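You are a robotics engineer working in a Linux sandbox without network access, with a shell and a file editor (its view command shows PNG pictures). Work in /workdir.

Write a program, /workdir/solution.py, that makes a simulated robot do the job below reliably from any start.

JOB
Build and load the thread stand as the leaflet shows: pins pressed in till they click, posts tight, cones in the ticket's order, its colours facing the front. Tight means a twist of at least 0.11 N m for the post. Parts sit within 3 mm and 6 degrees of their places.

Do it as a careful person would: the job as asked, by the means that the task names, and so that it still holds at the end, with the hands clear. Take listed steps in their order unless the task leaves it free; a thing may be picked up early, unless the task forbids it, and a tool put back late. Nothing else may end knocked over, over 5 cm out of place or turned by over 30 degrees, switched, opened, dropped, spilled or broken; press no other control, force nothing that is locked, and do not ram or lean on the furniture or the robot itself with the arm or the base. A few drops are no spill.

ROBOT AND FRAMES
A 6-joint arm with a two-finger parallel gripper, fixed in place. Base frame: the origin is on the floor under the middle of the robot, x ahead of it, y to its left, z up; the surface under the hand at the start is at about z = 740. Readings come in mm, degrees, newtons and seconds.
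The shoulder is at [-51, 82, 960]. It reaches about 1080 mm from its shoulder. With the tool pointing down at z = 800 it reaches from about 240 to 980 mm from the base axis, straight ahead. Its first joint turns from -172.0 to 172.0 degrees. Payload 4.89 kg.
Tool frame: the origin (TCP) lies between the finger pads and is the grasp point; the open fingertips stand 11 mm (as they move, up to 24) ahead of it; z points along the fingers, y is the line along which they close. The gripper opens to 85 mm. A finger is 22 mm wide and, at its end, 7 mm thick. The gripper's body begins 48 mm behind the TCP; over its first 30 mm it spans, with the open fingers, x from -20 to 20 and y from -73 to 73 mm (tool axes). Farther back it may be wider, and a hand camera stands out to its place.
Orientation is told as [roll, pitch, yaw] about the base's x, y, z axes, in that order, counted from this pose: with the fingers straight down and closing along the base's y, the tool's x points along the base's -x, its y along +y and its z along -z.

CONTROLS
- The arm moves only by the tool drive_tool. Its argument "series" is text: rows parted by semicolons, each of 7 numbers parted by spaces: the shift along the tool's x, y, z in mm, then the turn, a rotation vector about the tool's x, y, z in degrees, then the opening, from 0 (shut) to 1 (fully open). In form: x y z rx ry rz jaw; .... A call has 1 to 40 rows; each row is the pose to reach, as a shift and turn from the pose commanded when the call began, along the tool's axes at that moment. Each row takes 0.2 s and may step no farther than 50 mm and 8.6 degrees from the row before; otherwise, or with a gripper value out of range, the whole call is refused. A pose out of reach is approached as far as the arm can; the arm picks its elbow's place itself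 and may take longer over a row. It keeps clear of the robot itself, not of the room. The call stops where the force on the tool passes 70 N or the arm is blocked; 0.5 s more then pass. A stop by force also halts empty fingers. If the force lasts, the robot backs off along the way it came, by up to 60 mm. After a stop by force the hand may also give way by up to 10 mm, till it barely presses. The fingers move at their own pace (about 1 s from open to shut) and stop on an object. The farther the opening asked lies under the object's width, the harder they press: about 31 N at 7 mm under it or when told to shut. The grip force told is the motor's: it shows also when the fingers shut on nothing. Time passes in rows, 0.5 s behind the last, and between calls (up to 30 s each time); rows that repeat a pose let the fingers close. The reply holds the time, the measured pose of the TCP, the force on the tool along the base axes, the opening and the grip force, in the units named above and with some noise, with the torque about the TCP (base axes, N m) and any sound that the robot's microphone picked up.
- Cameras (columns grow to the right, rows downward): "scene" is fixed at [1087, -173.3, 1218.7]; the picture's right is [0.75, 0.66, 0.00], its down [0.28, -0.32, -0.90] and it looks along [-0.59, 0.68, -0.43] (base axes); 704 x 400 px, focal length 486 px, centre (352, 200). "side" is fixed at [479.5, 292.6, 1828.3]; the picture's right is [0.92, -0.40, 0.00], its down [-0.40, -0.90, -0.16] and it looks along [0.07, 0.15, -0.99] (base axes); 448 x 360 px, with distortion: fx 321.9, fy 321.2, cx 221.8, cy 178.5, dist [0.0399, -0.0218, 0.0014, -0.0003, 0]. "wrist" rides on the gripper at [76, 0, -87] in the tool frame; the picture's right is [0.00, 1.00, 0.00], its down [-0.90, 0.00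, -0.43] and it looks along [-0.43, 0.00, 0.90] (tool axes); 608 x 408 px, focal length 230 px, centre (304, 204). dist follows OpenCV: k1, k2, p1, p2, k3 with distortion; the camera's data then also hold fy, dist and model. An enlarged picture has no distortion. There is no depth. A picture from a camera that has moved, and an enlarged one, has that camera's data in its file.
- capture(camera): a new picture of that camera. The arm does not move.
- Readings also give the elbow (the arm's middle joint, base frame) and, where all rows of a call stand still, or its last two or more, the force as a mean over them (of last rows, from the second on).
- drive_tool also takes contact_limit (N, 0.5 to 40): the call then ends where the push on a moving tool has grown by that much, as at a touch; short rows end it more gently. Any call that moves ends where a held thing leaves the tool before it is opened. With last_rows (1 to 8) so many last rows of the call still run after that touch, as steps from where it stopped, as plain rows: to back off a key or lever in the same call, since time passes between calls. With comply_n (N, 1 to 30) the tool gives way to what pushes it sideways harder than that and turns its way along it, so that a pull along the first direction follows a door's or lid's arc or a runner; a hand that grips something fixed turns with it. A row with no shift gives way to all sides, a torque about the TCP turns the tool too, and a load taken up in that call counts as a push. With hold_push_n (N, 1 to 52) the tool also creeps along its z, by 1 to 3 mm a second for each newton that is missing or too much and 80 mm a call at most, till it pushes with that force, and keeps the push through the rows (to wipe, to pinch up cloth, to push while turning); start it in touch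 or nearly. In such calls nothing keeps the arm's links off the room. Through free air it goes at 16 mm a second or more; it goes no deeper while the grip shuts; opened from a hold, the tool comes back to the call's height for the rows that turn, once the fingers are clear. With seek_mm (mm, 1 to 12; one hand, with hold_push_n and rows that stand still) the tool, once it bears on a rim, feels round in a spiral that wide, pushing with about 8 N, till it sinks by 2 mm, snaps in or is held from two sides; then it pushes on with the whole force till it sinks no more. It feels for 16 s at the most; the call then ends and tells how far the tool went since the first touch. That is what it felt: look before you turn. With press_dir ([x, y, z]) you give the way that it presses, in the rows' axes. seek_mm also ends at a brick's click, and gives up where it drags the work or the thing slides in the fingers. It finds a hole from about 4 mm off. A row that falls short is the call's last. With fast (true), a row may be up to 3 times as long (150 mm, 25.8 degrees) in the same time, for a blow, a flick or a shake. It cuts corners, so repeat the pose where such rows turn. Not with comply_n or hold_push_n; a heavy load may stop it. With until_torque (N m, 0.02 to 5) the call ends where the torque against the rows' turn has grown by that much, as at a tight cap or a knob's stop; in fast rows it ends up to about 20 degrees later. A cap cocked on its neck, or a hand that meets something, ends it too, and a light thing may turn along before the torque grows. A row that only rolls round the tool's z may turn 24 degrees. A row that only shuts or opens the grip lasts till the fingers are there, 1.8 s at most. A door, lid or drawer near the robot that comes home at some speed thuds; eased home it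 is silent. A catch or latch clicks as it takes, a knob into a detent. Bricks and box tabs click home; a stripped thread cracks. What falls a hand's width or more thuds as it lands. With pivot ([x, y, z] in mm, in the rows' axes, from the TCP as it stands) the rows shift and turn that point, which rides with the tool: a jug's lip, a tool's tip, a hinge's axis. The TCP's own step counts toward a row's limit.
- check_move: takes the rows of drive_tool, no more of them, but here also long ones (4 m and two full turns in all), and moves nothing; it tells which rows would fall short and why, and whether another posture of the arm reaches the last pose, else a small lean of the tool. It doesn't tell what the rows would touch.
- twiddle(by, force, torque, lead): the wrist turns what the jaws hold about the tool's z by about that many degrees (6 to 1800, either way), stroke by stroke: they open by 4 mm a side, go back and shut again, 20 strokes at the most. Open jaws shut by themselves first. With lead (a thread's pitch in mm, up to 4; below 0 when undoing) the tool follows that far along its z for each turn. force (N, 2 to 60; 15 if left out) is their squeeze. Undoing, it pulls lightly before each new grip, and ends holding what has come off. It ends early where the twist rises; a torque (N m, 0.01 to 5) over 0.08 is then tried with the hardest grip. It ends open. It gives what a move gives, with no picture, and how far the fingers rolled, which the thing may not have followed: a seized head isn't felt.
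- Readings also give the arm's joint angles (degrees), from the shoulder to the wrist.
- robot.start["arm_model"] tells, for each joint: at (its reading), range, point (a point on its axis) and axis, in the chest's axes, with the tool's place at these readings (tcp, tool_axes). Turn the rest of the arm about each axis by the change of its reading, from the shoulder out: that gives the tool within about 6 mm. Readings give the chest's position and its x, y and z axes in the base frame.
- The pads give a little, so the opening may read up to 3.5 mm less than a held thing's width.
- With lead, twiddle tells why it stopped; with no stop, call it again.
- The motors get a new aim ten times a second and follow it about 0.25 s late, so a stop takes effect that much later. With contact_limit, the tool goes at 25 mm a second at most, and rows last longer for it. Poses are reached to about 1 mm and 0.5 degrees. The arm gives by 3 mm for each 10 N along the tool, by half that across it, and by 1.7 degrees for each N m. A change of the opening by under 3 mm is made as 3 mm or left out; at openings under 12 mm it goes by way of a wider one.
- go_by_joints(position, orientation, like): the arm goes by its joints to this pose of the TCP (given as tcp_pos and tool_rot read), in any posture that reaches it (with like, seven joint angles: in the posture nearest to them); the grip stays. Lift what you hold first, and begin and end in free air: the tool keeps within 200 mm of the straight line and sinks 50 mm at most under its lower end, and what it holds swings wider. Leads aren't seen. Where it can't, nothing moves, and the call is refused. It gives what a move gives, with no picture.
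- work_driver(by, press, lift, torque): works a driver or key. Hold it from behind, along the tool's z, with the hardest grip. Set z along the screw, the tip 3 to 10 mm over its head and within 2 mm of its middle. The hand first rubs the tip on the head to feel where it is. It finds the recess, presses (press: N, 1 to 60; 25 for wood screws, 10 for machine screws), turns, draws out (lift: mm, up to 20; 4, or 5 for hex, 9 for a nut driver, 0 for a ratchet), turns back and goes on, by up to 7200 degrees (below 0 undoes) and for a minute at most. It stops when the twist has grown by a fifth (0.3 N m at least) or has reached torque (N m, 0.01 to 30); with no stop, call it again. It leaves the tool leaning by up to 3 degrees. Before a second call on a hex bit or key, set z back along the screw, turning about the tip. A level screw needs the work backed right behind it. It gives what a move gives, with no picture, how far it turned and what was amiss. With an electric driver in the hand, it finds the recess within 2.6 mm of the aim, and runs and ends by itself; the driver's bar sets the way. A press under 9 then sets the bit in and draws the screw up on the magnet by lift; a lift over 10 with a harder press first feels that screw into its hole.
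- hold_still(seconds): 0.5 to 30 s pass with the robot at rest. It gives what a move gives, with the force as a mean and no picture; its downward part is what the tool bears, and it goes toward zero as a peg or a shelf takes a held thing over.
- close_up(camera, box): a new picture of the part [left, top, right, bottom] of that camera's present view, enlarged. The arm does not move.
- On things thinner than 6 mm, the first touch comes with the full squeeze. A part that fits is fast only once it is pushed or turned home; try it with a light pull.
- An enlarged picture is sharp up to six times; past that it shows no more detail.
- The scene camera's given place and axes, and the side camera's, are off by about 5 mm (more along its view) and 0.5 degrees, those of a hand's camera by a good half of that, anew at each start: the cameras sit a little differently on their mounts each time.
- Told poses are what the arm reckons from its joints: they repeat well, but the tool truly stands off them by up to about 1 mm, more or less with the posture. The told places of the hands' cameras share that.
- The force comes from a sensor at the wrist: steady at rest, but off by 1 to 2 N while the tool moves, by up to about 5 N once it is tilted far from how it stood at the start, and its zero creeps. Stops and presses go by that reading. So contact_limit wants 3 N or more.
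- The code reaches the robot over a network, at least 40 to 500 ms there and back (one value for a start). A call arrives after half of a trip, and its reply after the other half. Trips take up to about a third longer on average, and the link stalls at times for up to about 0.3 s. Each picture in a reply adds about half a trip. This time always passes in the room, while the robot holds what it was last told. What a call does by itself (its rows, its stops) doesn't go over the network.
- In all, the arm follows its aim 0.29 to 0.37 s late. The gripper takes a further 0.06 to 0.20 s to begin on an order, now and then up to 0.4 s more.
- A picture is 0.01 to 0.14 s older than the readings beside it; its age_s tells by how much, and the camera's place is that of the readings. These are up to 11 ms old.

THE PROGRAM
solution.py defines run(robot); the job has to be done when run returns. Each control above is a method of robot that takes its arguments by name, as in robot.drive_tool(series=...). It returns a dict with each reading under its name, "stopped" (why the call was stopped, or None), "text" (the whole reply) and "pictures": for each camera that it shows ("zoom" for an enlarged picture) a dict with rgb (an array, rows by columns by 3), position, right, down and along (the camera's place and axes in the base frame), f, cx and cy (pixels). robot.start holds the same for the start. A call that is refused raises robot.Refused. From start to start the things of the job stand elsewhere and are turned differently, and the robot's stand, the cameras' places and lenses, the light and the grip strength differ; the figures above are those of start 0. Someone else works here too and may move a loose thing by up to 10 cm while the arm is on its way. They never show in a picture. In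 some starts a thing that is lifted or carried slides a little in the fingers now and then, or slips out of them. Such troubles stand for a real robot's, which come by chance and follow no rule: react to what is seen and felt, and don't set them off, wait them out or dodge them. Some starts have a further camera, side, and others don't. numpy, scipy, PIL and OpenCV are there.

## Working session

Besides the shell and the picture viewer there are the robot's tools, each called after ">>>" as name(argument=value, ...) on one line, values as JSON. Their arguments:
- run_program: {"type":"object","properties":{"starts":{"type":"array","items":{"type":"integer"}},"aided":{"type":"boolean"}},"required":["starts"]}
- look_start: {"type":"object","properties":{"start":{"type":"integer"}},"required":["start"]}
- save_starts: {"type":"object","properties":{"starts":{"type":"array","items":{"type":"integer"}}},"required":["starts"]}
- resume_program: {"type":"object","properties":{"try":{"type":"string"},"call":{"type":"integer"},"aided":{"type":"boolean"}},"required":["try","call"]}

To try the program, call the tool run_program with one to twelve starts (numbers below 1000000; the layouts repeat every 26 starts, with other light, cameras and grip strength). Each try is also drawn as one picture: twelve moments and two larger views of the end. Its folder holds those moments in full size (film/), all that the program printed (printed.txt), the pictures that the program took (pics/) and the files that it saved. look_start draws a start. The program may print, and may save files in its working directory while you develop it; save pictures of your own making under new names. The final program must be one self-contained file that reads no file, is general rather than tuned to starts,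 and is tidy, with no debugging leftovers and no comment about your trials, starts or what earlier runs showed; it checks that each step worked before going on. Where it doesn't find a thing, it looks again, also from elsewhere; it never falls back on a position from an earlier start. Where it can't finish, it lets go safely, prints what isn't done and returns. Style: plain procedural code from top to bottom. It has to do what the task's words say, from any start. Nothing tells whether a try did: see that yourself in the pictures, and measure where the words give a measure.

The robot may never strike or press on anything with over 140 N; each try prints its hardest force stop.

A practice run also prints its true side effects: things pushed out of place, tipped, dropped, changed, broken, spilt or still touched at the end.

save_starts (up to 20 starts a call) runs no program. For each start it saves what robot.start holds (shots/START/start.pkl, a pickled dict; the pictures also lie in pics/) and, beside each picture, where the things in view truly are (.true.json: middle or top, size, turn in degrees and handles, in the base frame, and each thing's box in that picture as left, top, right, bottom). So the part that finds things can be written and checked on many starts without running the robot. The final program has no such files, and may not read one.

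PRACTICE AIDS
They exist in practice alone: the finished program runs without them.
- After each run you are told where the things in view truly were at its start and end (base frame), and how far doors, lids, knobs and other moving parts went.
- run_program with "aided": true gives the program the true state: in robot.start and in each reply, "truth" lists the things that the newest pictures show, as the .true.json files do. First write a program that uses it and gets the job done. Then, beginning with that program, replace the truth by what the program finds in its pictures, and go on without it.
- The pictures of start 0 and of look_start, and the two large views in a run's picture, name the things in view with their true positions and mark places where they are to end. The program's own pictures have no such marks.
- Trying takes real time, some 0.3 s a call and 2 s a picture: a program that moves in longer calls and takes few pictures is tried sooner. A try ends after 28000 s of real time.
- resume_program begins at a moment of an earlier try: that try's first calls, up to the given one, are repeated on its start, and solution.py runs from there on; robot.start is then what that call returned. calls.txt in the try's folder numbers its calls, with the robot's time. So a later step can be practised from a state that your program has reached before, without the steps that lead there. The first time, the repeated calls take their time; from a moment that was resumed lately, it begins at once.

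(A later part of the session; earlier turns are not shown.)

```bash
cd /workdir && cat src/e_motion* && cat src/i_steps*
```

```text
# ---------------------------------------------------------------- moving the arm

FIRST_AXIS = np.array([60.0, 0.0])
DOWN = turn(y=180)


def hand_pose(point, yaw, lean=0.0):
    """Fingers down at this point; a lean swings them away from the camera's side."""
    return shift(*point) @ turn(z=yaw) @ DOWN @ turn(y=-lean)


def raised(pose, by):
    return shift(z=by) @ pose


def wrist_links(pose):
    """For this hand pose: where the wrist's last two axes meet, and the ways its two links lead from there to the forearm."""
    wrist = pose[:3, 3] - 242 * pose[:3, 2]
    out = wrist[:2] - FIRST_AXIS
    first = np.arctan2(out[1], out[0]) - np.arcsin(min(1.0, 134 / np.hypot(*out)))
    across = np.array([np.sin(first), -np.cos(first), 0])
    return wrist, unit(np.cross(pose[:3, 2], across)), across


def wrist_beads(pose):
    wrist, inward, across = wrist_links(pose)
    return np.array([(*(wrist + 100 * inward + along * across), 58) for along in (-15, 60, 134)])


def arm_strain(pose):
    """How far the arm is stretched for this pose, and its last joint's angle."""
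    wrist, inward, across = wrist_links(pose)
    return (np.linalg.norm(wrist + 100 * inward + 134 * across - [*FIRST_AXIS, state.shoulder]),
            heading([inward @ pose[:3, 0], -inward @ pose[:3, 1]]))


def reachable(pose):
    stretch, last = arm_strain(pose)
    return 260 < stretch < 800 and abs(last) < 155 and lowest(wrist_beads(pose)) > TABLE + 15


def within_reach(pose):
    while arm_strain(pose)[0] > 804:
        inward = FIRST_AXIS - pose[:2, 3]
        pose = shift(*inward * 2 / np.linalg.norm(inward)) @ pose
    return pose


def unfold(pose):
    """A hand pose as place, yaw (counted so that the last joint keeps to its range) and swing."""
    _, _, z, w = Rotation.from_matrix((pose @ DOWN)[:3, :3]).as_quat()
    middle = heading(pose[:2, 3] - FIRST_AXIS) - 12
    yaw = middle + wrap(2 * heading([w, z]) - middle)
    return np.r_[pose[:3, 3], yaw, untwist(turn(z=-yaw) @ pose @ DOWN)[3:5]]


def between(a, b, step=30.0):
    """Poses that lead straight from a to b, a row apart."""
    a, b = unfold(a), unfold(b)
    count = int(np.ceil(max(np.linalg.norm((b - a)[:3]) / step, np.linalg.norm((b - a)[3:]) / 8, 0.01)))
    return [shift(*v[:3]) @ turn(z=v[3]) @ turn(*v[4:]) @ DOWN for v in np.linspace(a, b, count + 1)[1:]]


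def hand_now():
    return shift(*state.reply["tcp_pos"]) @ turn(z=state.reply["tool_rot"][2]) @ turn(y=state.reply["tool_rot"][1]) \
        @ turn(x=state.reply["tool_rot"][0]) @ DOWN


def height_over(pose):
    return hand_now()[2, 3] - pose[2, 3]


def call(control, **arguments):
    try:
        state.reply = {**state.reply, **getattr(state.robot, control)(**arguments)}
    except state.robot.Refused as refusal:
        raise Trouble(f"the robot refused a call: {refusal}") from None
    state.sounds += [text for text in state.reply["text"].splitlines() if text.startswith("heard")]
    dbg_call(control, arguments)  #D
    return state.reply


def check_grip():
    """Notices when the held part has left the fingers."""
    part = state.held
    if part and ("left the tool" in (state.reply["stopped"] or "") or state.reply["grip_width"] < 0.9):
        state.aim = hand_now()
        lose(part, hand_now() @ part["pose"])
        raise Trouble(f"the {part['kind']} slipped out of the fingers")


def drive(poses, **options):
    """Drives through these poses and tells why the arm stopped short, if it did."""
    while poses:
        rows = [np.r_[untwist(inverse(state.aim) @ pose), state.opening / 85] for pose in poses[:40]]
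        count = next((i for i, row in enumerate(rows) if np.linalg.norm(row[3:6]) > 160), len(rows))
        reply = call("drive_tool", series="; ".join(" ".join(f"{v:.3f}" for v in row) for row in rows[:count]), **options)
        check_grip()
        state.aim, poses = poses[count - 1], poses[count:]
        if reply["stopped"] or "hold_push_n" in options:
            state.aim = hand_now()
            return reply["stopped"]
    error = untwist(inverse(state.aim) @ hand_now())
    if np.linalg.norm(state.reply["force"]) < 4:
        state.aim = state.aim @ twist(error * (1.0 if np.abs(error).max() > 2 else 0.3))
    return None


def glide(poses):
    """Drives through free air."""
    stopped = drive(poses + poses[-1:] * 2)
    if stopped:
        raise Trouble(f"the arm was stopped: {stopped}")


def move(goal, step=30.0):
    glide(between(state.aim, goal, step))


def feel(goal, limit=4.0, step=4.0):
    """Moves gently toward the goal and ends at a touch; tells whether there was one."""
    return drive(between(state.aim, goal, step) + [goal], contact_limit=limit) is not None


def set_opening(opening):
    state.opening = opening
    return drive([state.aim])


def withdraw(by):
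    glide([within_reach(pose) for pose in between(state.aim, raised(state.aim, by), 15)])


def travel(goal, opening=None):
    """Goes straight up, across at the lowest height with room to spare, and straight down."""
    start = state.aim
    opening = state.opening if opening is None else opening
    spheres = np.vstack([moving_beads(state.reply["grip_width"]), finger_beads(opening)])
    for z in np.arange(max(start[2, 3], goal[2, 3]), 1250, 15):
        tops = [raised(pose, z - pose[2, 3]) for pose in (start, goal)]
        across = [within_reach(pose) for pose in tops[:1] + between(*tops)]
        if clearance(across, spheres) > 22:
            break
    if z > start[2, 3] + 1:
        glide([within_reach(pose) for pose in between(start, tops[0], 20)])
    state.opening = opening
    glide(across[1:])
    if z > goal[2, 3] + 1:
        glide([within_reach(pose) for pose in between(tops[1], goal, 20)])


# ---------------------------------------------------------------- looking

def wide_picture():
    pic = develop(call("capture", camera="wrist")["pictures"]["wrist"], state.mount)
    cover_hand(pic, state.reply["grip_width"])
    dbg_pic(pic)  #D
    return pic


def close_picture(points, margin=12.0):
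    """An enlarged picture that takes in these points."""
    lens = state.robot.start["pictures"]["wrist"]
    camera = dict(eye=hand_now() @ CAMERA @ state.mount, f=lens["f"], centre=np.array([lens["cx"], lens["cy"]]))
    pixels = project(camera, np.atleast_2d(points))
    size = 2 * camera["centre"]
    share = np.clip(((np.ptp(pixels, axis=0) + 2 * margin / pixel_size(camera, shift(*np.atleast_2d(points)[0]))) / size).max(), 1 / 6, 0.98)
    middle = np.clip((pixels.min(0) + pixels.max(0)) / 2, size * share / 2, size * (1 - share / 2))
    box = [int(round(v)) for v in (*(middle - size * share / 2), *(middle + size * share / 2))]
    pic = develop(call("close_up", camera="wrist", box=box)["pictures"]["zoom"], state.mount)
    cover_hand(pic, state.reply["grip_width"])
    dbg_pic(pic)  #D
    return pic


def hover(pose):
    """Takes the open hand to this pose, or as near above it as reach and room allow."""
    while clearance([within_reach(pose)], hand_beads(85)) < 25:
        pose = raised(pose, 15)
    travel(within_reach(pose), 85.0)


def look_down(point, yaw, z=1050.0):
    """A wide picture from above this point."""
    hover(hand_pose((*point[:2], z), yaw) @ shift(x=-30))
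    return wide_picture()
# ---------------------------------------------------------------- putting a part in its place

def bring(goal):
    """Carries the held part to just above its goal and gives the hand's pose at the goal."""
    kind = state.held["kind"]
    for _ in range(3):
        _, home = plan_place(kind, state.held["pose"], state.reply["grip_width"], base_pose() @ goal)
        if home is None:
            raise Trouble(f"the hand has no room at the {kind}'s place")
        dbg("place", kind, wrap(unfold(home)[3] - base_yaw()))  #D
        travel(raised(home, GRIPS[kind].entry))
        if not check_base(wide_picture()):
            return home
    raise Trouble("the base does not stay in its place")


def let_go(goal):
    part, state.held = state.held, None
    state.things.append(dict(part, on=one("base"), pose=goal))
    set_opening(release_opening(part["kind"], state.reply["grip_width"]))
    state.aim = hand_now()


def placed_part(kind, goal):
    return next((part for part in installed(kind) if apart(part["pose"], goal) < 1), None)


def reject(kind, goal, why):
    """Gives up a part as placed, so that it is looked for and taken again."""
    withdraw(45)
    lose(placed_part(kind, goal), base_pose() @ goal)
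    raise Trouble(why)


def pat(kind, goal):
    """Lays the fingertips on a placed part's top. Gives the hand's pose for a part that is fully home."""
    opening = 15.0 if kind == "seat" else 0.0
    top = apply(base_pose() @ goal, (0, 0, height_of(kind) + finger_length(opening) - 1))
    options = [hand_pose(top, base_yaw() + angle) for angle in range(0, 360, 30)]
    _, home = best_of([(min(clearance(column(pose, 60), hand_beads(opening), [placed_part(kind, goal)]), 12)
                        - abs(wrap(unfold(pose)[3] - base_yaw())) / 60, pose) for pose in options if reachable(pose)] or [(0, options[0])])
    travel(raised(home, 62 if kind in ("seat", "cone") else 25), opening)
    if not feel(raised(home, -5), 4.0, 2.0):
        reject(kind, goal, f"the {kind} is not in its place")
    dbg("pat", kind, height_over(home))  #D
    return home


def put_pin(goal):
    """Tells whether the pin clicked."""
    home = bring(goal)
    hole = base_pose() @ goal @ shift(z=12)
    seen, score = fit(close_picture(hole[:3, 3], 20), hole_edges, hole, 4, 0, 0.6)
    dbg("hole", score, (inverse(hole) @ seen)[:2, 3])  #D
    if score > 0.7:
        home = seen @ inverse(hole) @ home
    move(raised(home, 36))
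    state.sounds = []
    feel(raised(home, -4), 8.0, 2.0)
    dbg("touch", height_over(home), untwist(inverse(home) @ hand_now())[:2])  #D
    for force in (26 if swing_to_stand(state.held["pose"]) < 30 else 15, 2):
        if not clicked():
            drive([state.aim] * 12, hold_push_n=force, press_dir=list(-state.aim[2, :3]))
            dbg("pushed", force, height_over(home), (hand_now() - home)[:2, 3], state.reply["force"], state.sounds)  #D
    let_go(goal)
    withdraw(55)
    return clicked()


def clicked():
    return any("snap" in sound or "click" in sound for sound in state.sounds)


def press_pin(kind, goal):
    """Presses a pin home by its top. The arm gives outward under load, so it aims a little inward."""
    home = pat(kind, goal)
    if height_over(home) > 10.8:
        reject(kind, goal, "the pin is not in its hole")
    state.sounds = []
    for force in (25.0, 40.0):
        if not clicked():
            feel(shift(*3 * unit(FIRST_AXIS - home[:2, 3]), -16) @ home, force, 1.0)
            dbg("pressed", height_over(home), state.reply["force"], state.sounds)  #D
    if not clicked() and height_over(home) > 1.5:
        reject(kind, goal, "the pin did not go home")
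    withdraw(30)


def put_post(goal):
    """Stands the post on its stud, where the thread begins."""
    home = bring(raised(goal, 5))
    feel(raised(home, -6), 4.0, 2.0)
    dbg("touch", height_over(home), untwist(inverse(home) @ hand_now())[:2])  #D
    if height_over(home) < -3:
        raise Trouble("the post missed its stud")
    let_go(goal)
    return False


def screw_post(kind, goal):
    grasp = grasp_pose(kind, base_pose() @ raised(goal, 5), unfold(state.aim)[3], 0)
    if height_over(grasp) > 40:
        travel(raised(grasp, GRIPS[kind].rise), GRIPS[kind].open)
    feel(grasp, 5.0)
    set_opening(0.0)
    if abs(state.reply["grip_width"] - GRIPS[kind].width) > 3.5:
        set_opening(GRIPS[kind].open)
        reject(kind, goal, "the post does not stand on its stud")
    for _ in range(3):
        tight = "torque asked" in (call("twiddle", by=1800, lead=1.25, torque=0.2)["stopped"] or "")
        dbg("screwed", state.reply["text"].splitlines()[-3:])  #D
        if tight:
            break
    state.aim = hand_now()
    set_opening(GRIPS[kind].loose)
    if not tight:
        reject(kind, goal, "the post did not take its thread")
    withdraw(55)
    if abs(height_over(pat(kind, goal))) > 2.5:
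        raise Failure("a post is tight, but not fully down")
    withdraw(25)


def slip_on(goal):
    """Lowers a seat, a cone or the rail over what holds it. Tells whether it was felt to arrive."""
    kind = state.held["kind"]
    home = bring(goal)
    feel(raised(home, -4), 4.0, 3.0)
    height = height_over(home)
    dbg("touch", height, untwist(inverse(home) @ hand_now())[:2], state.reply["force"])  #D
    if height > (14 if kind == "rail" else 35):
        raise Trouble(f"the {kind} met something on its way down")
    let_go(goal)
    withdraw(50)
    return abs(height) < 2


def check_home(kind, goal):
    home = pat(kind, goal)
    if height_over(home) > 2:
        feel(raised(home, -8), 15.0, 1.0)
    if abs(height_over(home)) > 2.5:
        reject(kind, goal, f"the {kind} is not fully home")
    withdraw(45)


def put_ticket(goal):
    """Feels for the slot's rim, then lets the ticket in. A hand above it leans forward, to keep clear of the rail."""
    held, leans = state.held["pose"], swing_to_stand(state.held["pose"]) < 25

    def hand_for(height, tilt, along=0.0, back=0.0):
        return base_pose() @ goal @ shift(0, back, height) @ turn(x=tilt * leans) @ shift(z=along) @ inverse(held)

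    travel(hand_for(14, 18, 32, -35))
    check_base(wide_picture())
    try:
        move(hand_for(14, 18, 32, -4.5), 10.0)
        feel(hand_for(14, 18, -4, -4.5), 3.5, 2.0)
        slid = (inverse(hand_for(14, 18, 0, -4.5) @ held) @ hand_now() @ held)[2, 3]
        dbg("ticket slid", slid)  #D
        held = held @ shift(z=-slid * (slid > 1.5))
        move(hand_for(14, 18, 6, -4.5), 5.0)
        move(hand_for(19, 17), 5.0)
        for height, tilt in ((13, 15), (9, 12), (6, 8), (-2, 3.5)):
            touched = feel(hand_for(height, tilt), 4.0, 1.5)
            dbg("ticket", height, touched, untwist(inverse(base_pose() @ goal) @ hand_now() @ held), state.reply["force"])  #D
            if touched:
                break
        if (inverse(base_pose() @ goal) @ hand_now() @ held)[2, 3] > 11.5:
            raise Trouble("the ticket missed its slot")
        let_go(goal)
        move(hand_for(0, 7))
        set_opening(max(28, state.opening))
        glide([hand_for(*step) for step in ((1, 10), (2, 12), (7, 15), (15, 18), (22, 20))])
    finally:
        move(hand_for(30, 20), 10.0)
        move(hand_for(30, 20, 0, -70), 10.0)
    return False


def front_picture(pose):
    """Looks at the front of a ticket that stands at this pose."""
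    options = [hand_pose(apply(pose, (0, -130, 300)), heading(pose[:2, 1]) + twisted) @ shift(*-CAMERA[:3, 3]) for twisted in (0, 60, -60, 90, -90)]
    hover(next(filter(reachable, options), options[0]))
    return close_picture(apply(pose, brick(24, 1, 21, 27)), 25)


def straighten_ticket(foot, lean):
    """Lowers the fingers over the ticket's top and nudges it a little past upright, which centres its foot in the slot."""
    top = 1 - 48 * np.sin(np.radians(lean))
    paths = [[foot @ shift(0, back, height) @ turn(x=30) @ hand_pose((0, 0, finger_length(20)), yaw)
              for back, height in ((-45, 70), (top, 62), (top, 39), (1.8 + 8.8 * np.sign(lean), 39), (2, 39), (2, 62))] for yaw in (0, 180)]
    room, path = best_of([(clearance(path, hand_beads(20), [one("ticket")]), path) for path in paths if all(map(reachable, path))])
    dbg("straighten", room)  #D
    if room < 3:
        raise Failure("the ticket leans in its slot, and the hand has no room to straighten it")
    before, above, around, pushed, eased, lifted = path
    travel(before, 20.0)
    move(above, 10.0)
    if not feel(around):
        feel(pushed, 4.0, 1.0)
        move(eased, 5.0)
    move(lifted, 10.0)
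    move(before, 10.0)


def check_ticket(kind, goal):
    """Makes sure that the ticket shows its colours, and that it does not use up the slot's play by leaning."""
    for _ in range(5):
        place = base_pose() @ goal
        pic = front_picture(place)
        seen = max((refine([pic], print_edges, place @ turn(x=lean), (3, 3, 0.3, 20, 0, 2), 2.0) for lean in (-5, 0, 5, 10)),
                   key=lambda pose: match(pic, print_edges, pose))
        offset = untwist(inverse(place) @ seen)
        dbg("ticket lean", offset, match(pic, print_edges, seen), dbg_err(kind, seen))  #D
        if match(pic, print_edges, seen) < 0.6 or np.hypot(*offset[:2]) > 5 or not in_order(patch_colours(pic, seen)):
            reject(kind, goal, "the ticket does not show its colours in the slot")
        if abs(offset[3]) < 4.5:
            return
        straighten_ticket(place @ shift(*offset[:2]), offset[3])
    raise Failure("the ticket leans in its slot")


# ---------------------------------------------------------------- the leaflet's steps

# The parts in their order, with their places on the base. The ticket goes in close by the rail, which is then checked again.
STEPS = [("pin", [shift(x, 0, -12) for x in HOLES[::-1]]), ("post", [shift(x) for x in STUDS[::-1]]),
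         ("seat", [shift(x) for x in HOLES]), ("cone", [shift(x, 0, 5) for x in HOLES]),
         ("rail", [shift(z=149)]), ("ticket", [shift(y=SLOT)]), ("rail", [shift(z=149)])]

# kind: how it is put in its place, and how it is made sure of if that did not show
METHODS = {"pin": (put_pin, press_pin), "post": (put_post, screw_post), "seat": (slip_on, check_home),
           "cone": (slip_on, check_home), "rail": (slip_on, check_home), "ticket": (put_ticket, check_ticket)}


def read_ticket():
    """The ticket's four colours from left to right; also notes which side is its front."""
    ticket = one("ticket")
    if pose_of(ticket)[:3, 1] @ base_pose()[:3, 1] < 0:
        ticket["pose"] = ticket["pose"] @ turn(z=180)
    for attempt in range(6):
        take_stock([look_down(pose_of(ticket)[:3, 3], base_yaw() + 15 * attempt, 1010)], LOOSE)
        colours = patch_colours(front_picture(pose_of(ticket)), pose_of(ticket))
        if colours is not None:
            return colours
        ticket["pose"] = ticket["pose"] @ turn(z=180)
    raise Failure("the ticket could not be read")


def next_part(kind):
    """The nearest waiting part; of the cones, the one with the ticket's next colour."""
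    parts = waiting(kind)
    if not parts:
        raise Failure(f"no {kind} is left")
    if kind == "cone":
        offset = np.mean([cone["colour"] for cone in installed(kind) + parts], axis=0) - np.mean(state.order, axis=0)  #D
        dbg("cones", np.array([np.linalg.norm(cone["colour"] - state.order[4 - len(parts)] - offset) for cone in parts], float))  #D
        return parts[pair_up(state.order[-len(parts):], [cone["colour"] for cone in parts])[0]]
    return min(parts, key=lambda part: np.hypot(*(pose_of(part)[:2, 3] - FIRST_AXIS)))


def stands_at(part, pose):
    offset = inverse(pose) @ pose_of(part)
    if part["kind"] == "ticket":
        return np.linalg.norm(offset[:3, 3]) < 8 and np.linalg.norm(untwist(offset)[3:]) < 20
    return np.hypot(*offset[:2, 3]) < 3 and -3 < offset[2, 3] < 8.5 and tilt_of(offset) < 3


def fetch(kind, goal):
    """Takes the next part, or the lost one. Tells whether it is then ready for its place, or in it already."""
    if state.lost:
        part = find_lost()
        if stands_at(part, base_pose() @ goal):
            part.update(on=one("base"), pose=goal)
            return True
        for rack in (shift(z=8), shift(z=8) @ turn(z=180)):
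            if kind == "ticket" and stands_at(part, pose_of(one("stand")) @ rack):
                part.update(on=one("stand"), pose=rack)
    else:
        twisted = state.dice.uniform(-40, 40) if state.setbacks else 0
        take_stock([look_down(pose_of(next_part(kind))[:3, 3], base_yaw() + twisted, 1010)], LOOSE)
        part = next_part(kind)
    plan = plan_grasp(part, base_pose() @ goal) if tilt_of(pose_of(part)) < 0.1 else None
    if plan is None:
        return take_fallen(part, base_pose() @ goal)
    take_upright(part, *plan)
    return True


def fit_part(kind, goal):
    """Gets one part from the bench into its place, and tries anew after a setback."""
    put, make_sure = METHODS[kind]
    state.setbacks = 0
    for _ in range(16):
        dbg_state(kind, goal)  #D
        try:
            if state.held:
                set_down()
            if placed_part(kind, goal) or fetch(kind, goal):
                if not (state.held and put(goal)):
                    make_sure(kind, goal)
                return
        except Trouble as trouble:
            print("Trying again:", trouble)
            dbg("TROUBLE", trouble)  #D
            state.setbacks += 1
    raise Failure(f"the {kind} could not be put in its place")


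def check_cones():
    pic = look_down(base_pose()[:3, 3], base_yaw())
    plan_view(pic, TABLE)
    fits = [fit(pic, cone_edges, pose_of(cone), 3) for cone in installed("cone")]
    dbg("check cones", np.array([score for _, score in fits], float), pair_up(state.order, [thread_colour(pic, pose) for pose, _ in fits]))  #D
    if min(score for _, score in fits) < 0.4 or not in_order([thread_colour(pic, pose) for pose, _ in fits]):
        raise Failure("the cones do not stand in the ticket's order")


def stand_clear():
    """Sets down what the hand still holds and raises it."""
    try:
        if state.held:
            set_down()
        travel(within_reach(raised(state.aim, max(0.0, 1080 - state.aim[2, 3]))), 85.0)
    except (Trouble, Failure) as trouble:
        print("The hand could not be cleared:", trouble)


def run(robot):
    state.robot, state.reply, state.sounds = robot, robot.start, []
    state.aim, state.opening, state.mount = hand_now(), 85.0, np.eye(4)
    state.shoulder = robot.start["chest position"][2]
    state.things, state.held, state.lost = [], None, None
    state.dice, state.setbacks = np.random.default_rng(0), 0
    steps = list(STEPS)
    try:
        get_bearings()
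        while steps:
            kind, goals = steps[0]
            if kind == "cone":
                state.order = read_ticket()
            for goal in goals:
                fit_part(kind, goal)
            if kind == "cone":
                check_cones()
            steps.pop(0)
        print("Done.")
    except (Trouble, Failure) as trouble:
        print(f"Not done: {', '.join(kind + 's' * (len(goals) > 1) for kind, goals in steps[:-1] or steps)} ({trouble}).")
        dbg("FAILED", trouble)  #D
    finally:  #D
        dbg_save()  #D
    stand_clear()
```

```bash
cd /workdir && cat src/a_core* | head -120; cat src/d_world*; cat dev/lg.py; cat dev/mc.py; ls runs/037_start23 runs/037_start23/* | head -40
```

```text
"""Builds and loads the thread stand: pins, posts, cone seats, cones, guide rail, ticket."""
import itertools
from types import SimpleNamespace

import cv2
import numpy as np
from scipy.optimize import least_squares, linear_sum_assignment
from scipy.spatial.transform import Rotation

TABLE = 740.0

# What the program knows: the robot's last reply and aim, the camera's mount, the things.
state = SimpleNamespace()


class Trouble(Exception):
    """A step did not work out, but may be tried again."""


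class Failure(Exception):
    """The job cannot be finished."""


# ---------------------------------------------------------------- poses (4 x 4, mm)

def shift(x=0.0, y=0.0, z=0.0):
    pose = np.eye(4)
    pose[:3, 3] = x, y, z
    return pose


def turn(x=0.0, y=0.0, z=0.0):
    pose = np.eye(4)
    pose[:3, :3] = Rotation.from_rotvec([x, y, z], degrees=True).as_matrix()
    return pose


def twist(six):
    return shift(*six[:3]) @ turn(*six[3:])


def untwist(pose):
    return np.r_[pose[:3, 3], Rotation.from_matrix(pose[:3, :3]).as_rotvec(degrees=True)]


def inverse(pose):
    return np.linalg.inv(pose)


def apply(pose, points):
    return np.asarray(points, float) @ pose[:3, :3].T + pose[:3, 3]


def heading(vector):
    return np.degrees(np.arctan2(vector[1], vector[0]))


def wrap(angle):
    return (angle + 180) % 360 - 180


def apart(a, b):
    return np.hypot(*(a[:2, 3] - b[:2, 3]))


def tilt_of(pose):
    return np.degrees(np.arccos(np.clip(pose[2, 2], -1, 1)))


def unit(vector):
    return vector / max(np.linalg.norm(vector), 1e-9)


# ---------------------------------------------------------------- pictures

def develop(shot, mount):
    told = shift(*shot["position"])
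    told[:3, :3] = np.column_stack([shot["right"], shot["down"], shot["along"]])
    return dict(told=told, eye=told @ mount, f=shot["f"], centre=np.array([shot["cx"], shot["cy"]]) - 0.5,
                log=np.log(shot["rgb"].astype(np.float32) + 20), clear=np.ones(shot["rgb"].shape[:2], np.float32))


def project(pic, points):
    local = apply(inverse(pic["eye"]), points)
    return pic["centre"] + pic["f"] * local[..., :2] / np.maximum(local[..., 2:], 1.0)


def sample(image, pixels):
    """The image at these pixels; NaN outside of it."""
    grid = pixels.reshape(-1, pixels.shape[-2], 2).astype(np.float32)
    values = np.concatenate([cv2.remap(image, grid[i:i + 30000], None, cv2.INTER_LINEAR, borderValue=(np.nan,) * 3)
                             for i in range(0, len(grid), 30000)])
    return values.reshape(pixels.shape[:-1] + image.shape[2:])


# ---------------------------------------------------------------- edge models
# A model is an array of edge samples: point, tangent, and by how much the log colour
# on the tangent's left (the inside of a ring or outline) exceeds that on its right.
# A contrast of zero stands for an edge of either sense, as on shiny metal.

def edge_rows(points, tangents, contrast):
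    return np.hstack([points, np.broadcast_to(tangents, points.shape), np.broadcast_to(contrast, points.shape)])


def line(a, b, contrast, count=8):
    a, b = np.array(a, float), np.array(b, float)
    return edge_rows(a + np.outer((np.arange(count) + 0.5) / count, b - a), (b - a) / np.linalg.norm(b - a), contrast)


def ring(radius, z, contrast, count=20, x=0.0, y=0.0, facing=0.0, span=360.0):
    a = np.radians(facing + span * ((np.arange(count) + 0.5) / count - 0.5))
    points = np.column_stack([x + radius * np.cos(a), y + radius * np.sin(a), 0 * a + z])
    return edge_rows(points, np.column_stack([-np.sin(a), np.cos(a), 0 * a]), contrast)


def flanks(eye, r0, z0, r1, z1, contrast, count=8, x=0.0, y=0.0):
    """The two sides of an upright round body, as seen from eye."""
    facing = np.arctan2(eye[1] - y, eye[0] - x)
    level = r0 + (r1 - r0) * (eye[2] - z0) / (z1 - z0)
    spread = np.arccos(np.clip(level / max(np.hypot(eye[0] - x, eye[1] - y), 1.0), -0.9, 0.9))
# ---------------------------------------------------------------- the things as known, and the room they leave
# A thing is a dict: its kind, what it is on (None for the table), and its pose there.

def rod(radius, z0, z1, x=0.0):
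    return shift(x=x, z=(z0 + z1) / 2), (radius, radius, (z1 - z0) / 2), radius


def block(half_x, half_y, z0, z1, y=0.0):
    return shift(y=y, z=(z0 + z1) / 2), (half_x, half_y, (z1 - z0) / 2), 0.0


SOLIDS = {"base": [block(170, 49, -20, 0, -9), block(36, 7, 0, 14, SLOT), rod(4, 0, 12, STUDS[0]), rod(4, 0, 12, STUDS[1])],
          "leaflet": [(turn(x=-LEAFLET_LEAN) @ shift(0, 21, 12), (216, 21, 14), 0.0),
                      (turn(x=-LEAFLET_LEAN) @ shift(0, 20, 163), (217, 22, 139), 0.0), block(217, 70, 0, 90, 125)],
          "holder": [block(100, 52, 0, 26)],
          "stand": [block(40, 20, 0, 8), block(36, 7, 0, 22)],
          "ticket": [block(30, 1, 0, 48)],
          "rail": [block(163, 11, 0, 12)],
          "pin": [rod(6, 0, 69)],
          "post": [rod(7, 0, 150), rod(11, 132, 149), rod(4, 149, 165)],
          "seat": [rod(22, 0, 5), rod(12.5, 0, 22)],
          "cone": [rod(23.5, 0, 8), rod(22, 0, 35), rod(20, 0, 73), rod(9, 0, 85)]}


def height_of(kind):
    return max(place[2, 3] + half[2] for place, half, _ in SOLIDS[kind])


def pose_of(thing):
    return thing["pose"] if thing["on"] is None else pose_of(thing["on"]) @ thing["pose"]


def one(kind):
    return next((thing for thing in state.things if thing["kind"] == kind), None)


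def installed(kind):
    return [thing for thing in state.things if thing["kind"] == kind and thing["on"] is one("base")]


def waiting(kind):
    return [thing for thing in state.things if thing["kind"] == kind and thing["on"] is not one("base")]


def forget(thing):
    state.things = [other for other in state.things if other is not thing]


def lose(part, pose):
    """Notes that a part has to be searched for, near this pose."""
    forget(part)
    state.held, state.lost = None, dict(part, on=None, pose=pose)


def distance(solid, pose, points):
    place, half, rounding = solid
    beyond = np.abs(apply(inverse(pose @ place), points)) - half
    flat = beyond[:, :2] + rounding
    flat = np.linalg.norm(np.maximum(flat, 0), axis=1) + np.minimum(flat.max(1), 0) - rounding
    return np.hypot(np.maximum(flat, 0), np.maximum(beyond[:, 2], 0)) + np.minimum(np.maximum(flat, beyond[:, 2]), 0)


def gap_to_things(points, ignore=(), most=100.0):
    """How far these points are from the known things, up to most."""
    flat = points.reshape(-1, 3)
    low, high = flat.min(0), flat.max(0)
    gaps = np.full(len(flat), most)
    for thing in state.things:
        if not any(thing is other for other in ignore):
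            for solid in SOLIDS[thing["kind"]]:
                middle = apply(pose_of(thing), solid[0][:3, 3])
                if np.linalg.norm(middle - np.clip(middle, low, high)) < np.linalg.norm(solid[1]) + most:
                    gaps = np.minimum(gaps, distance(solid, pose_of(thing), flat))
    return gaps.reshape(points.shape[:-1])


def gap_to_all(points, ignore=(), most=100.0):
    return np.minimum(gap_to_things(points, ignore, most), points[..., 2] - TABLE)


def beads_at(pose, spheres):
    return np.column_stack([apply(pose, spheres[:, :3]), spheres[:, 3]])


def lowest(spheres):
    return (spheres[:, 2] - spheres[:, 3]).min()


def clearance(poses, spheres, ignore=(), table=TABLE - 8):
    """The least room left between the things and the wrist with these spheres of the hand, at these poses."""
    spheres = np.vstack([beads_at(pose, spheres) for pose in poses] + [wrist_beads(pose) for pose in poses])
    return (np.minimum(gap_to_things(spheres[:, :3], ignore), spheres[:, 2] - table) - spheres[:, 3]).min()


def moving_beads(opening):
    """The hand with what it holds."""
    if state.held is None:
        return hand_beads(opening)
    return np.vstack([hand_beads(opening), beads_at(state.held["pose"], PART_BEADS[state.held["kind"]] + [0, 0, 0, 4])])


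def on_base(pose):
    x, y, _ = apply(inverse(pose_of(one("base"))), pose[:3, 3])
    return abs(x) < 175 and -63 < y < 45


def share_in_view(pic, thing):
    return in_view(pic, apply(thing["pose"], lay_out(pic, KINDS[thing["kind"]][2], thing["pose"])[0])).mean()


def take_stock(pics, kinds):
    """Brings the known things up to date with these wide pictures."""
    for kind in kinds:
        room = KINDS[kind][0] - (len(installed(kind)) if kind != "base" else 0)
        old = [thing for thing in state.things if thing["kind"] == kind and thing["on"] is None]
        found = []
        for new in sorted((new for pic in pics if room for new in detect(pic, kind)), key=lambda new: -new["match"]):
            if (kind == "base" or not on_base(new["pose"])) and all(apart(new["pose"], other["pose"]) > 30 for other in found):
                found.append(new)
        found = found[:room]
        missed = [thing for thing in old if all(apart(thing["pose"], new["pose"]) > 30 for new in found)]
        missed.sort(key=lambda thing: max(share_in_view(pic, thing) for pic in pics))
        if KINDS[kind][0] == 1 and old and found:
            renew(old[0], found[0]["pose"])
        else:
            state.things = [thing for thing in state.things if not any(thing is other for other in old)]
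            state.things += found + missed[:room - len(found)]


def renew(thing, pose):
    """Gives a known thing a newly seen pose, keeping which side is its front."""
    if thing["kind"] not in ("base", "leaflet") and pose[:3, 0] @ thing["pose"][:3, 0] < 0:
        pose = pose @ turn(z=180)
    thing["pose"] = pose
import sys; sys.path.insert(0,'/workdir/dev')
from off import *
def load(run):
    d=glob.glob(W+'runs/'+run+'*')[0] if not os.path.isdir(run) else run
    L=pickle.load(open(d+'/log.pkl','rb'))
    fs={int(os.path.basename(f)[:3] if os.path.basename(f)[3]=='_' else os.path.basename(f)[:4]):f for f in glob.glob(d+'/pics/*.png') if not os.path.basename(f).startswith('000')}
    ks=sorted(fs); pn=[n for n,c,a,r in L['notes'] if c in('capture','close_up')]
    m=dict(zip(pn,ks))
    for e in L['pics']: e['file']=fs[m[e['n']]]; e['run']=os.path.basename(d)
    return L
def picof(g,e):
    p=g['develop'](shot(e['file']),e['mount']); g['cover_hand'](p,e['width']); return p
def allsrc():
    g=src(*[os.path.basename(f)[:-3] for f in sorted(glob.glob(W+'src/[a-y]*.py'))]); g['state'].shoulder=960.; return g
"rescue coverage: python3 dev/mc.py KIND N"
import sys,time; sys.path.insert(0,'/workdir/dev')
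from lg import *
g=allsrc(); st=g['state']; st.dice=np.random.default_rng(0); st.setbacks=0; st.held=None
g['dbg']=lambda *a:0
globals().update({k:g[k] for k in 'shift turn apply inverse raised gap_to_all gap_to_things beads_at PART_BEADS MIDDLES heading'.split()})
kind=sys.argv[1]; N=int(sys.argv[2]); rng=np.random.default_rng(int(os.environ.get('SEED',1)))
scenes=[]
for d in sorted(glob.glob(W+'runs/0[12][0-9]_*')):
    if not os.path.exists(d+'/log.pkl') or os.path.basename(d)[:3] not in ('019','022'): continue
    L=pickle.load(open(d+'/log.pkl','rb')); first=[e for e in L['pics'] if len(e['things'])>=18]
    if not first: continue
    bench=cv2.convexHull(np.array([P[:2,3] for k,P,o in first[0]['things']],np.float32)); last=None
    for e in L['pics']:
        if e.get('tag')=='locate': last=e
        if e['held'] and e['held']['kind']==kind and last is not None: scenes.append((bench,e['things'],last['est'][:3,3],e['hand'][:3,3]))
LIE={'pin':[turn(x=90)],'post':[turn(x=88.3)],'cone':[turn(x=94)],'seat':[turn(x=58),turn(x=112)],'rail':[turn(x=90),turn(x=180),np.eye(4)],'ticket':[turn(x=90),turn(x=-90)]}
def sample_pose(a,b):
    while True:
        p=a+(b-a)*rng.random()+rng.normal(0,35,3); R=turn(z=rng.uniform(0,360))@LIE[kind][rng.integers(len(LIE[kind]))]@shift(*-MIDDLES[kind])
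        def at(p):
            P=shift(p[0],p[1],0)@R; S=beads_at(P,PART_BEADS[kind]); x,y,_=apply(inverse(g['base_pose']()),p)
            return raised(P,(760 if abs(x)<165 and -53<y<35 else 740)-(S[:,2]-S[:,3]).min())
        def ok(P):
            S=beads_at(P,PART_BEADS[kind]); return (gap_to_things(S[:,:3])-S[:,3]).min()>-0.3
        if not ok(at(p)): continue
        if rng.random()<.6 and kind in g['ROUND']:
            w=R[:3,:3]@[0,0,1]; w=g['unit'](np.cross(w,[0,0,1]))*rng.choice([-1,1])
            for _ in range(int(rng.uniform(20,100))):
                if not ok(at(p+w)): break
                p=p+w
        return at(p)
class Stop(Exception): pass
def stop(*a): raise Stop
g['travel']=stop
res=[]; ims=[]; t0=time.time()
for i in range(N):
    bench,things,a,b=scenes[rng.integers(len(scenes))]
    st.bench=bench; st.things=[dict(kind=k,on=None,pose=P) for k,P,o in things]
    P=sample_pose(a,b); part=dict(kind=kind,on=None,pose=P); st.things.append(part)
    goal=g['base_pose']()@{'pin':shift(-93,0,-12),'ticket':shift(y=-46)}.get(kind,np.eye(4))
    plan=g['plan_rescue'](part,goal,16) or g['plan_rescue'](part,goal,8)
    if plan is not None: r='grip' if g['swing_to_stand'](inverse(plan[0])@P)-55<=g['RIGHTING'][kind] else 'grip2'
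    else:
        r='shove' if g['plan_shove'](part) else 'STUCK'
    res.append(r)
    if r=='STUCK' and len(ims)<24:
        im=np.full((240,240,3),255,np.uint8); c=apply(P,MIDDLES[kind]); B=inverse(g['base_pose']()); cb=apply(B,c)
        for t in sorted(st.things,key=lambda t:t['pose'][2,3]+g['height_of'](t['kind'])*(t is not part)+1000*(t is part)):
            for pl,half,rd in g['SOLIDS'][t['kind']]:
                pts=g['lathe']((rd,-half[2]),(rd,half[2])) if rd else g['brick'](half[0],half[1],-half[2],half[2])
                q=(apply(B@t['pose']@pl,pts)-cb)[:,:2]*[1,-1]+120
                cv2.polylines(im,[cv2.convexHull(q.astype(np.int32))],True,(0,0,255) if t is part else (0,0,0))
        cv2.putText(im,f"{i} z{c[2]:.0f}",(3,14),0,.45,(255,0,0)); ims.append(im)
import collections; print(kind,dict(collections.Counter(res)),f"{(time.time()-t0)/N:.1f}s each")
if ims: mont(ims,6,out=f'/tmp/mc_{kind}.png',sc=1)
runs/037_start23/calls.txt
runs/037_start23/film.png
runs/037_start23/printed.txt
runs/037_start23/solution.py

runs/037_start23:
calls.txt
film
film.png
pics
printed.txt
solution.py

runs/037_start23/film:
00_0s.png
01_34s.png
02_73s.png
03_100s.png
04_146s.png
05_185s.png
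06_266s.png
07_331s.png
08_470s.png
09_669s.png
10_921s.png
11_1049s.png

runs/037_start23/pics:
000_scene.json
000_scene.png
000_side.json
000_side.png
000_wrist.json
000_wrist.png
003_wrist.json
003_wrist.png
007_wrist.json
007_wrist.png
009_wrist.json
009_wrist.png
```

```bash
cd /workdir && cat src/f_survey*; cat src/b_models*; ls runs | tail -30; ls shots
```

```text
# ---------------------------------------------------------------- getting to know the bench

def base_pose():
    return pose_of(one("base"))


def base_yaw():
    """The hand's yaw that has the camera on the base's front side."""
    return heading(base_pose()[:2, 1])


def find_base():
    """Sweeps the bench, beginning where the scene camera looks."""
    scene = state.robot.start["pictures"]["scene"]
    middle = scene["position"] + scene["along"] * (TABLE - scene["position"][2]) / scene["along"][2]
    for radius in (680, 520):
        for offset in (0, -22, 22, -44, 44, -66):
            azimuth = np.clip(heading(middle[:2] - FIRST_AXIS) + offset, -60, 100)
            take_stock([look_down(apply(shift(*FIRST_AXIS) @ turn(z=azimuth), (radius, 0, 0)), azimuth, 1090)], ["base"])
            if one("base"):
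                return
    raise Failure("the base was not found")


def missing():
    return [kind for kind in KINDS if sum(thing["kind"] == kind for thing in state.things) < KINDS[kind][0]]


def survey():
    """Looks over the bench round the base, and from further places while things are missing."""
    pics = [look_down(apply(base_pose(), (u, v, 0)), base_yaw())
            for u, v in ((0, 90), (350, 60), (330, -130), (0, -130), (-400, -130), (-380, 90))]
    take_stock(pics[:1], ["leaflet"])
    take_stock(pics, LOOSE)
    for u, v, twisted in ((-480, 240, 60), (-220, 220, -60), (-600, -20, 60), (-200, -260, 60), (200, -260, -60),
                          (520, -60, -60), (250, 200, 60), (0, 160, 90)):
        if missing():
            pics.append(look_down(apply(base_pose(), (u, v, 0)), base_yaw() + twisted, 1070))
            take_stock(pics[-1:], LOOSE + ["leaflet"] * (one("leaflet") is None))
    if set(missing()) & set(LOOSE):
        raise Failure("not found: " + ", ".join(missing()))
    return pics


def fill_holder(pics):
    """Notes the pins and posts in the holder, and the ticket in its stand."""
    holder, stand = one("holder"), one("stand")
    holder["pose"] = max((holder["pose"] @ turn(z=way) for way in (0, 180)),
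                         key=lambda pose: sum(match(pic, pin_edges, pose @ place) for pic in pics for place in HOLDER_PINS))
    state.things += [dict(kind="pin", on=holder, pose=place) for place in HOLDER_PINS]
    state.things += [dict(kind="post", on=holder, pose=place) for place in HOLDER_POSTS]
    state.things.append(dict(kind="ticket", on=stand, pose=shift(z=8)))


def calibrate():
    """Finds how the wrist camera really sits, from the base's holes seen from several sides."""
    sightings = []
    for u, height, twisted in ((-110, 190, -45), (0, 190, -90), (0, 80, -90), (0, 80, 0), (0, 300, 0), (0, 190, 90), (0, 80, 90), (110, 190, 45)):
        pose = hand_pose(apply(base_pose(), (u, 0, height)), base_yaw() + twisted)
        if not reachable(pose) or clearance([pose], hand_beads(85)) < 25:
            continue
        travel(pose, 85.0)
        pic = close_picture(apply(base_pose(), [(x, 0, 0) for x in HOLES]), 25)
        guess, _ = search(pic, lambda eye: np.vstack([ring(3.9, -0.8, -1.5 * BRIGHT, 12, x) for x in HOLES]), base_pose(), 14, 2, 1.0)
        for x in HOLES:
            hole, score = fit(pic, hole_edges, guess @ shift(x), 3, 0, 0.6)
            if score > 0.8:
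                sightings.append((pic, x, project(pic, hole[:3, 3])))
    if len(sightings) < 12:
        raise Failure("the base's holes were not seen well enough")

    def misfit(values):
        base = base_pose() @ twist([*values[6:8], 0, 0, 0, values[8]])
        errors = [(project(dict(pic, eye=pic["told"] @ twist(values[:6])), apply(base, (x, 0, 0))) - pixel) * pixel_size(pic, base)
                  for pic, x, pixel in sightings]
        return np.r_[np.concatenate(errors), values[:6] / [25, 25, 25, 3, 3, 3]]

    values = least_squares(misfit, np.zeros(9), loss="soft_l1", f_scale=0.3).x
    dbg("calib", len(sightings), values, np.std(misfit(values)))  #D
    state.mount = twist(values[:6])
    one("base")["pose"] = base_pose() @ twist([*values[6:8], 0, 0, 0, values[8]])


def check_base(pic):
    """Makes sure of the base's place, for it stands loose. Tells whether it has been moved."""
    seen, score = max((fit(pic, base_edges, base_pose(), *effort) for effort in ((6, 1, 1.0), (100, 20, 5.0))), key=lambda option: option[1])
    seen, score = fit(pic, base_edges, seen, 4, 1, 1.0)
    change = untwist(inverse(base_pose()) @ seen)
    dbg("base", score, match(pic, base_edges, base_pose()), change[[0, 1, 5]])  #D
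    moved = score > max(0.5, match(pic, base_edges, base_pose()) + 0.15) and np.hypot(*change[:2]) + 2 * abs(change[5]) > 2.5
    if moved:
        dbg("BASE MOVED")  #D
        one("base")["pose"] = seen
    return moved


def get_bearings():
    find_base()
    pics = survey()
    fill_holder(pics)
    calibrate()
    for pic in pics:
        pic["eye"] = pic["told"] @ state.mount
    take_stock(pics, LOOSE)
    state.table = np.median([pic["table"] for pic in pics], axis=0)
    state.bench = cv2.convexHull(np.array([pose_of(thing)[:2, 3] for thing in state.things], np.float32))
    dbg_world()  #D
# ---------------------------------------------------------------- the things of the job
# A thing's origin is the middle of its foot, its -y side is its front. The base's origin
# lies on its top, amid the holes.

BRIGHT = np.array([0.2, 0.2, 0.2])
WOOD = np.array([0.25, 0.05, -0.15])
PURPLE = np.array([-0.15, -0.35, 0.05])
EITHER = np.zeros(3)

ROUND = ("pin", "post", "seat", "cone")
BASE_HEIGHT = 20.0
HOLES = (-93.0, -31.0, 31.0, 93.0)
STUDS = (-148.0, 148.0)
SLOT = -46.0
PATCHES = (-21.0, -7.0, 7.0, 21.0)
HOLDER_PINS = [shift(x, -30, 14) for x in (75, 25, -25, -75)]
HOLDER_POSTS = [shift(x, 30, 4) for x in (60, -60)]
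LEAFLET_LEAN = 30.0


def hole_edges(eye):
    return ring(3.9, -0.8, -1.5 * BRIGHT, 16)


def base_edges(eye):
    return np.vstack([outline(eye, -170, 170, -58, 40, 0, 0, BRIGHT),
                      outline(eye, -35.6, 35.6, SLOT - 7, SLOT + 7, 14, 0, 2 * PURPLE - BRIGHT)])


def holder_edges(eye):
    return outline(eye, -100, 100, -52, 52, 26, 26, WOOD)


def stand_edges(eye):
    return outline(eye, -40, 40, -20, 20, 8, 8, WOOD, 6)


def racked_ticket_edges(eye):
    """The ticket's stand, which holds it to within a millimetre."""
    return np.vstack([outline(eye, -40, 40, -20, 20, 0, 0, WOOD, 5), outline(eye, -35.6, 35.6, -7, 7, 14, 14, EITHER, 8)])


def print_edges(eye):
    """The ticket's top, and the colour patches on its front."""
    corners = np.array([(-6, -1, 15.7), (6, -1, 15.7), (6, -1, 33.7), (-6, -1, 33.7), (-6, -1, 15.7)])
    return np.vstack([line(a + (x, 0, 0), b + (x, 0, 0), colour + 1.5 * colour.mean(), 4) for x, colour in zip(PATCHES, state.order)
                      for a, b in zip(corners, corners[1:])] + [line((30, 0.8, 48), (-30, 0.8, 48), EITHER, 12)])


def leaflet_edges(eye):
    up = np.array([0, np.sin(np.radians(LEAFLET_LEAN)), np.cos(np.radians(LEAFLET_LEAN))])
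    left, right = np.array([-215, 0, 1.0]), np.array([215, 0, 1.0])
    return np.vstack([line(left, right, BRIGHT, 24), line(right, right + 120 * up, BRIGHT), line(left + 120 * up, left, BRIGHT)])


def pin_edges(eye):
    return np.vstack([ring(3, 69, EITHER, 10), flanks(eye, 6, 14, 6, 58, EITHER), ring(6, 12, EITHER, 8, facing=heading(eye), span=170)])


def post_edges(eye):
    return np.vstack([ring(2.2, 165, EITHER, 10), ring(10.8, 149, EITHER, 20), flanks(eye, 7, 30, 7, 120, EITHER)])


def seat_edges(eye):
    return np.vstack([ring(22, 0, -BRIGHT, 12, facing=heading(eye), span=170), ring(22, 4, -BRIGHT, 12, facing=heading(eye) + 180, span=170),
                      ring(6.8, 22, -0.3 * BRIGHT, 8)])


def cone_edges(eye):
    return np.vstack([ring(5, 85, -2 * BRIGHT, 12), ring(8, 85, BRIGHT, 12), flanks(eye, 22, 6, 17.7, 70, EITHER, 6)])


def eyelet_edges(eye):
    return np.vstack([ring(5.5, 12.5, BRIGHT - PURPLE, 8, x) for x in HOLES])


def rail_edges(eye):
    return np.vstack([outline(eye, -163, 163, -11, 11, 12, 0, PURPLE), eyelet_edges(eye)])


# ---------------------------------------------------------------- the shapes of the parts and of the hand

def lathe(*profile):
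    """The corners of a convex round piece with this profile of (radius, z)."""
    return np.vstack([ring(radius, z, EITHER, 24)[:, :3] for radius, z in profile])


def brick(half_x, half_y, z0, z1):
    return np.array([(x, y, z) for x in (-half_x, half_x) for y in (-half_y, half_y) for z in (z0, z1)], float)


def beads(a, b, radius):
    """Spheres (x, y, z, radius) that fill a rod from a to b."""
    count = 1 + int(np.ceil(np.linalg.norm(np.subtract(b, a)) / radius / 1.3))
    return [(*point, radius) for point in np.linspace(a, b, count)]


def wreath(radius, z, size, count):
    return [(*row[:3], size) for row in ring(radius - size, z, EITHER, count)]


# The convex pieces that make up each part's outline; of a cone, only the thread counts.
PIECES = {"pin": [lathe((2.5, 0), (3.5, 2), (3.5, 12)), lathe((6, 12), (6, 58), (3, 69))],
          "post": [lathe((7, 0), (7, 132)), lathe((11, 132), (11, 149)), lathe((4, 149), (4, 158), (2.2, 165))],
          "seat": [lathe((22, 0), (22, 4.5)), lathe((12.5, 4), (12.5, 18), (9.5, 22))],
          "cone": [lathe((22, 5), (17.7, 73))],
          "rail": [brick(163, 11, 0, 12)],
          "ticket": [brick(30, 1, 0, 48)]}

MIDDLES = {kind: (np.vstack(pieces).min(0) + np.vstack(pieces).max(0)) / 2 for kind, pieces in PIECES.items()}

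PART_BEADS = {"pin": np.array(beads((0, 0, 17), (0, 0, 56), 6) + [(0, 0, 3.5, 3.5), (0, 0, 65.5, 3.5)]),
              "post": np.array(beads((0, 0, 7), (0, 0, 132), 7) + beads((0, 0, 138), (0, 0, 143), 11) + [(0, 0, 162, 3)]),
              "seat": np.array(wreath(22, 2.2, 2.2, 16) + wreath(11.5, 18, 4, 8)),
              "cone": np.array(wreath(23.5, 3, 3, 16) + beads((0, 0, 24), (0, 0, 45), 20) + wreath(18, 69, 4, 12) + [(0, 0, 77, 8)]),
              "rail": np.array([(x, y, 6, 6) for x in np.linspace(-157, 157, 21) for y in (-5, 5)]),
              "ticket": np.array([(x, 0, z, 1) for x in np.linspace(-29, 29, 7) for z in np.linspace(1, 47, 6)])}


def silhouette(kind, eye):
    """The edges of a part's outline as seen from eye, however it lies."""
    ahead = unit(MIDDLES[kind] - eye)
    right = unit(np.cross(ahead, (0.3, 0.5, 0.81)))

    def flat(points):
        return (1000 * (points - eye) @ np.column_stack([right, np.cross(right, ahead)]) / ((points - eye) @ ahead)[:, None]).astype(np.float32)

    loops = [piece[cv2.convexHull(flat(piece), returnPoints=False)[:, 0]] for piece in PIECES[kind]]
    pitch = np.ptp(np.vstack(loops), axis=0).max() / 25
    rows = []
    for loop in loops:
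        sides = np.roll(loop, -1, 0) - loop
        ends = np.cumsum(np.linalg.norm(sides, axis=1))
        marks = np.arange(pitch / 2, ends[-1], pitch)
        index = np.searchsorted(ends, marks)
        tangents = sides[index] / np.linalg.norm(sides[index], axis=1, keepdims=True)
        points = loop[index] + sides[index] - tangents * (ends[index] - marks)[:, None]
        others = [flat(other) for other in loops if other is not loop]
        free = [all(cv2.pointPolygonTest(other, point.tolist(), True) < -0.5 for other in others) for point in flat(points)]
        rows.append(edge_rows(points, tangents, EITHER)[free])
    return np.vstack(rows)


def finger_beads(opening):
    angle = np.arctan2(37, 44) - np.arcsin((opening / 2 - 5.7) / np.hypot(37, 44))
    c, s = np.cos(angle), np.sin(angle)
    knuckle = np.array([opening / 2 + 7.5, -77 + 37 * s + 44 * c])
    elbow = np.array([30.6 + 31.5 * c + 6.1 * s, -83 + 31.5 * s - 6.1 * c])
    heel = knuckle + [18, -6.5]
    links = [(knuckle + [-3.7, 41], knuckle + [-3.7, 10], 3.7, 11), (knuckle + [1, 36], knuckle, 4, 8), (knuckle, heel, 6, 13.5),
             (heel, elbow, 6, 10), (elbow, (30.6, -83), 6, 10), (knuckle, (13.2, -77), 6, 19.5)]
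    return np.array([bead for a, b, radius, half in links for x in (radius - half, half - radius) for side in (-1, 1)
                     for bead in beads((x, side * a[0], a[1]), (x, side * b[0], b[1]), radius)])


def finger_length(opening):
    """How far the fingertips stand ahead of the TCP."""
    return finger_beads(opening)[0, 2] + 3.7


BODY_BEADS = np.array(beads((0, 0, -112), (0, 0, -190), 39) + beads((0, 0, -210), (0, 0, -250), 55)
                      + beads((0, -22, -85), (0, 22, -85), 21) + beads((0, -10, -66), (0, 10, -66), 18)
                      + beads((84, 0, -98), (38, 0, -122), 18) + beads((-42, 0, -92), (-42, 0, -108), 21))


def hand_beads(opening):
    return np.vstack([finger_beads(opening), BODY_BEADS])
030_start78
030_start79
031_start67
032_start65
033_start66
034_start66
035_start80
035_start81
035_start82
035_start83
035_start84
035_start85
036_start86
036_start87
036_start88
036_start89
036_start90
036_start91
036_start92
036_start93
037_start16
037_start17
037_start18
037_start19
037_start20
037_start21
037_start22
037_start23
037_start24
037_start25
0
1
10
11
12
13
14
15
2
3
4
5
6
7
8
9
```

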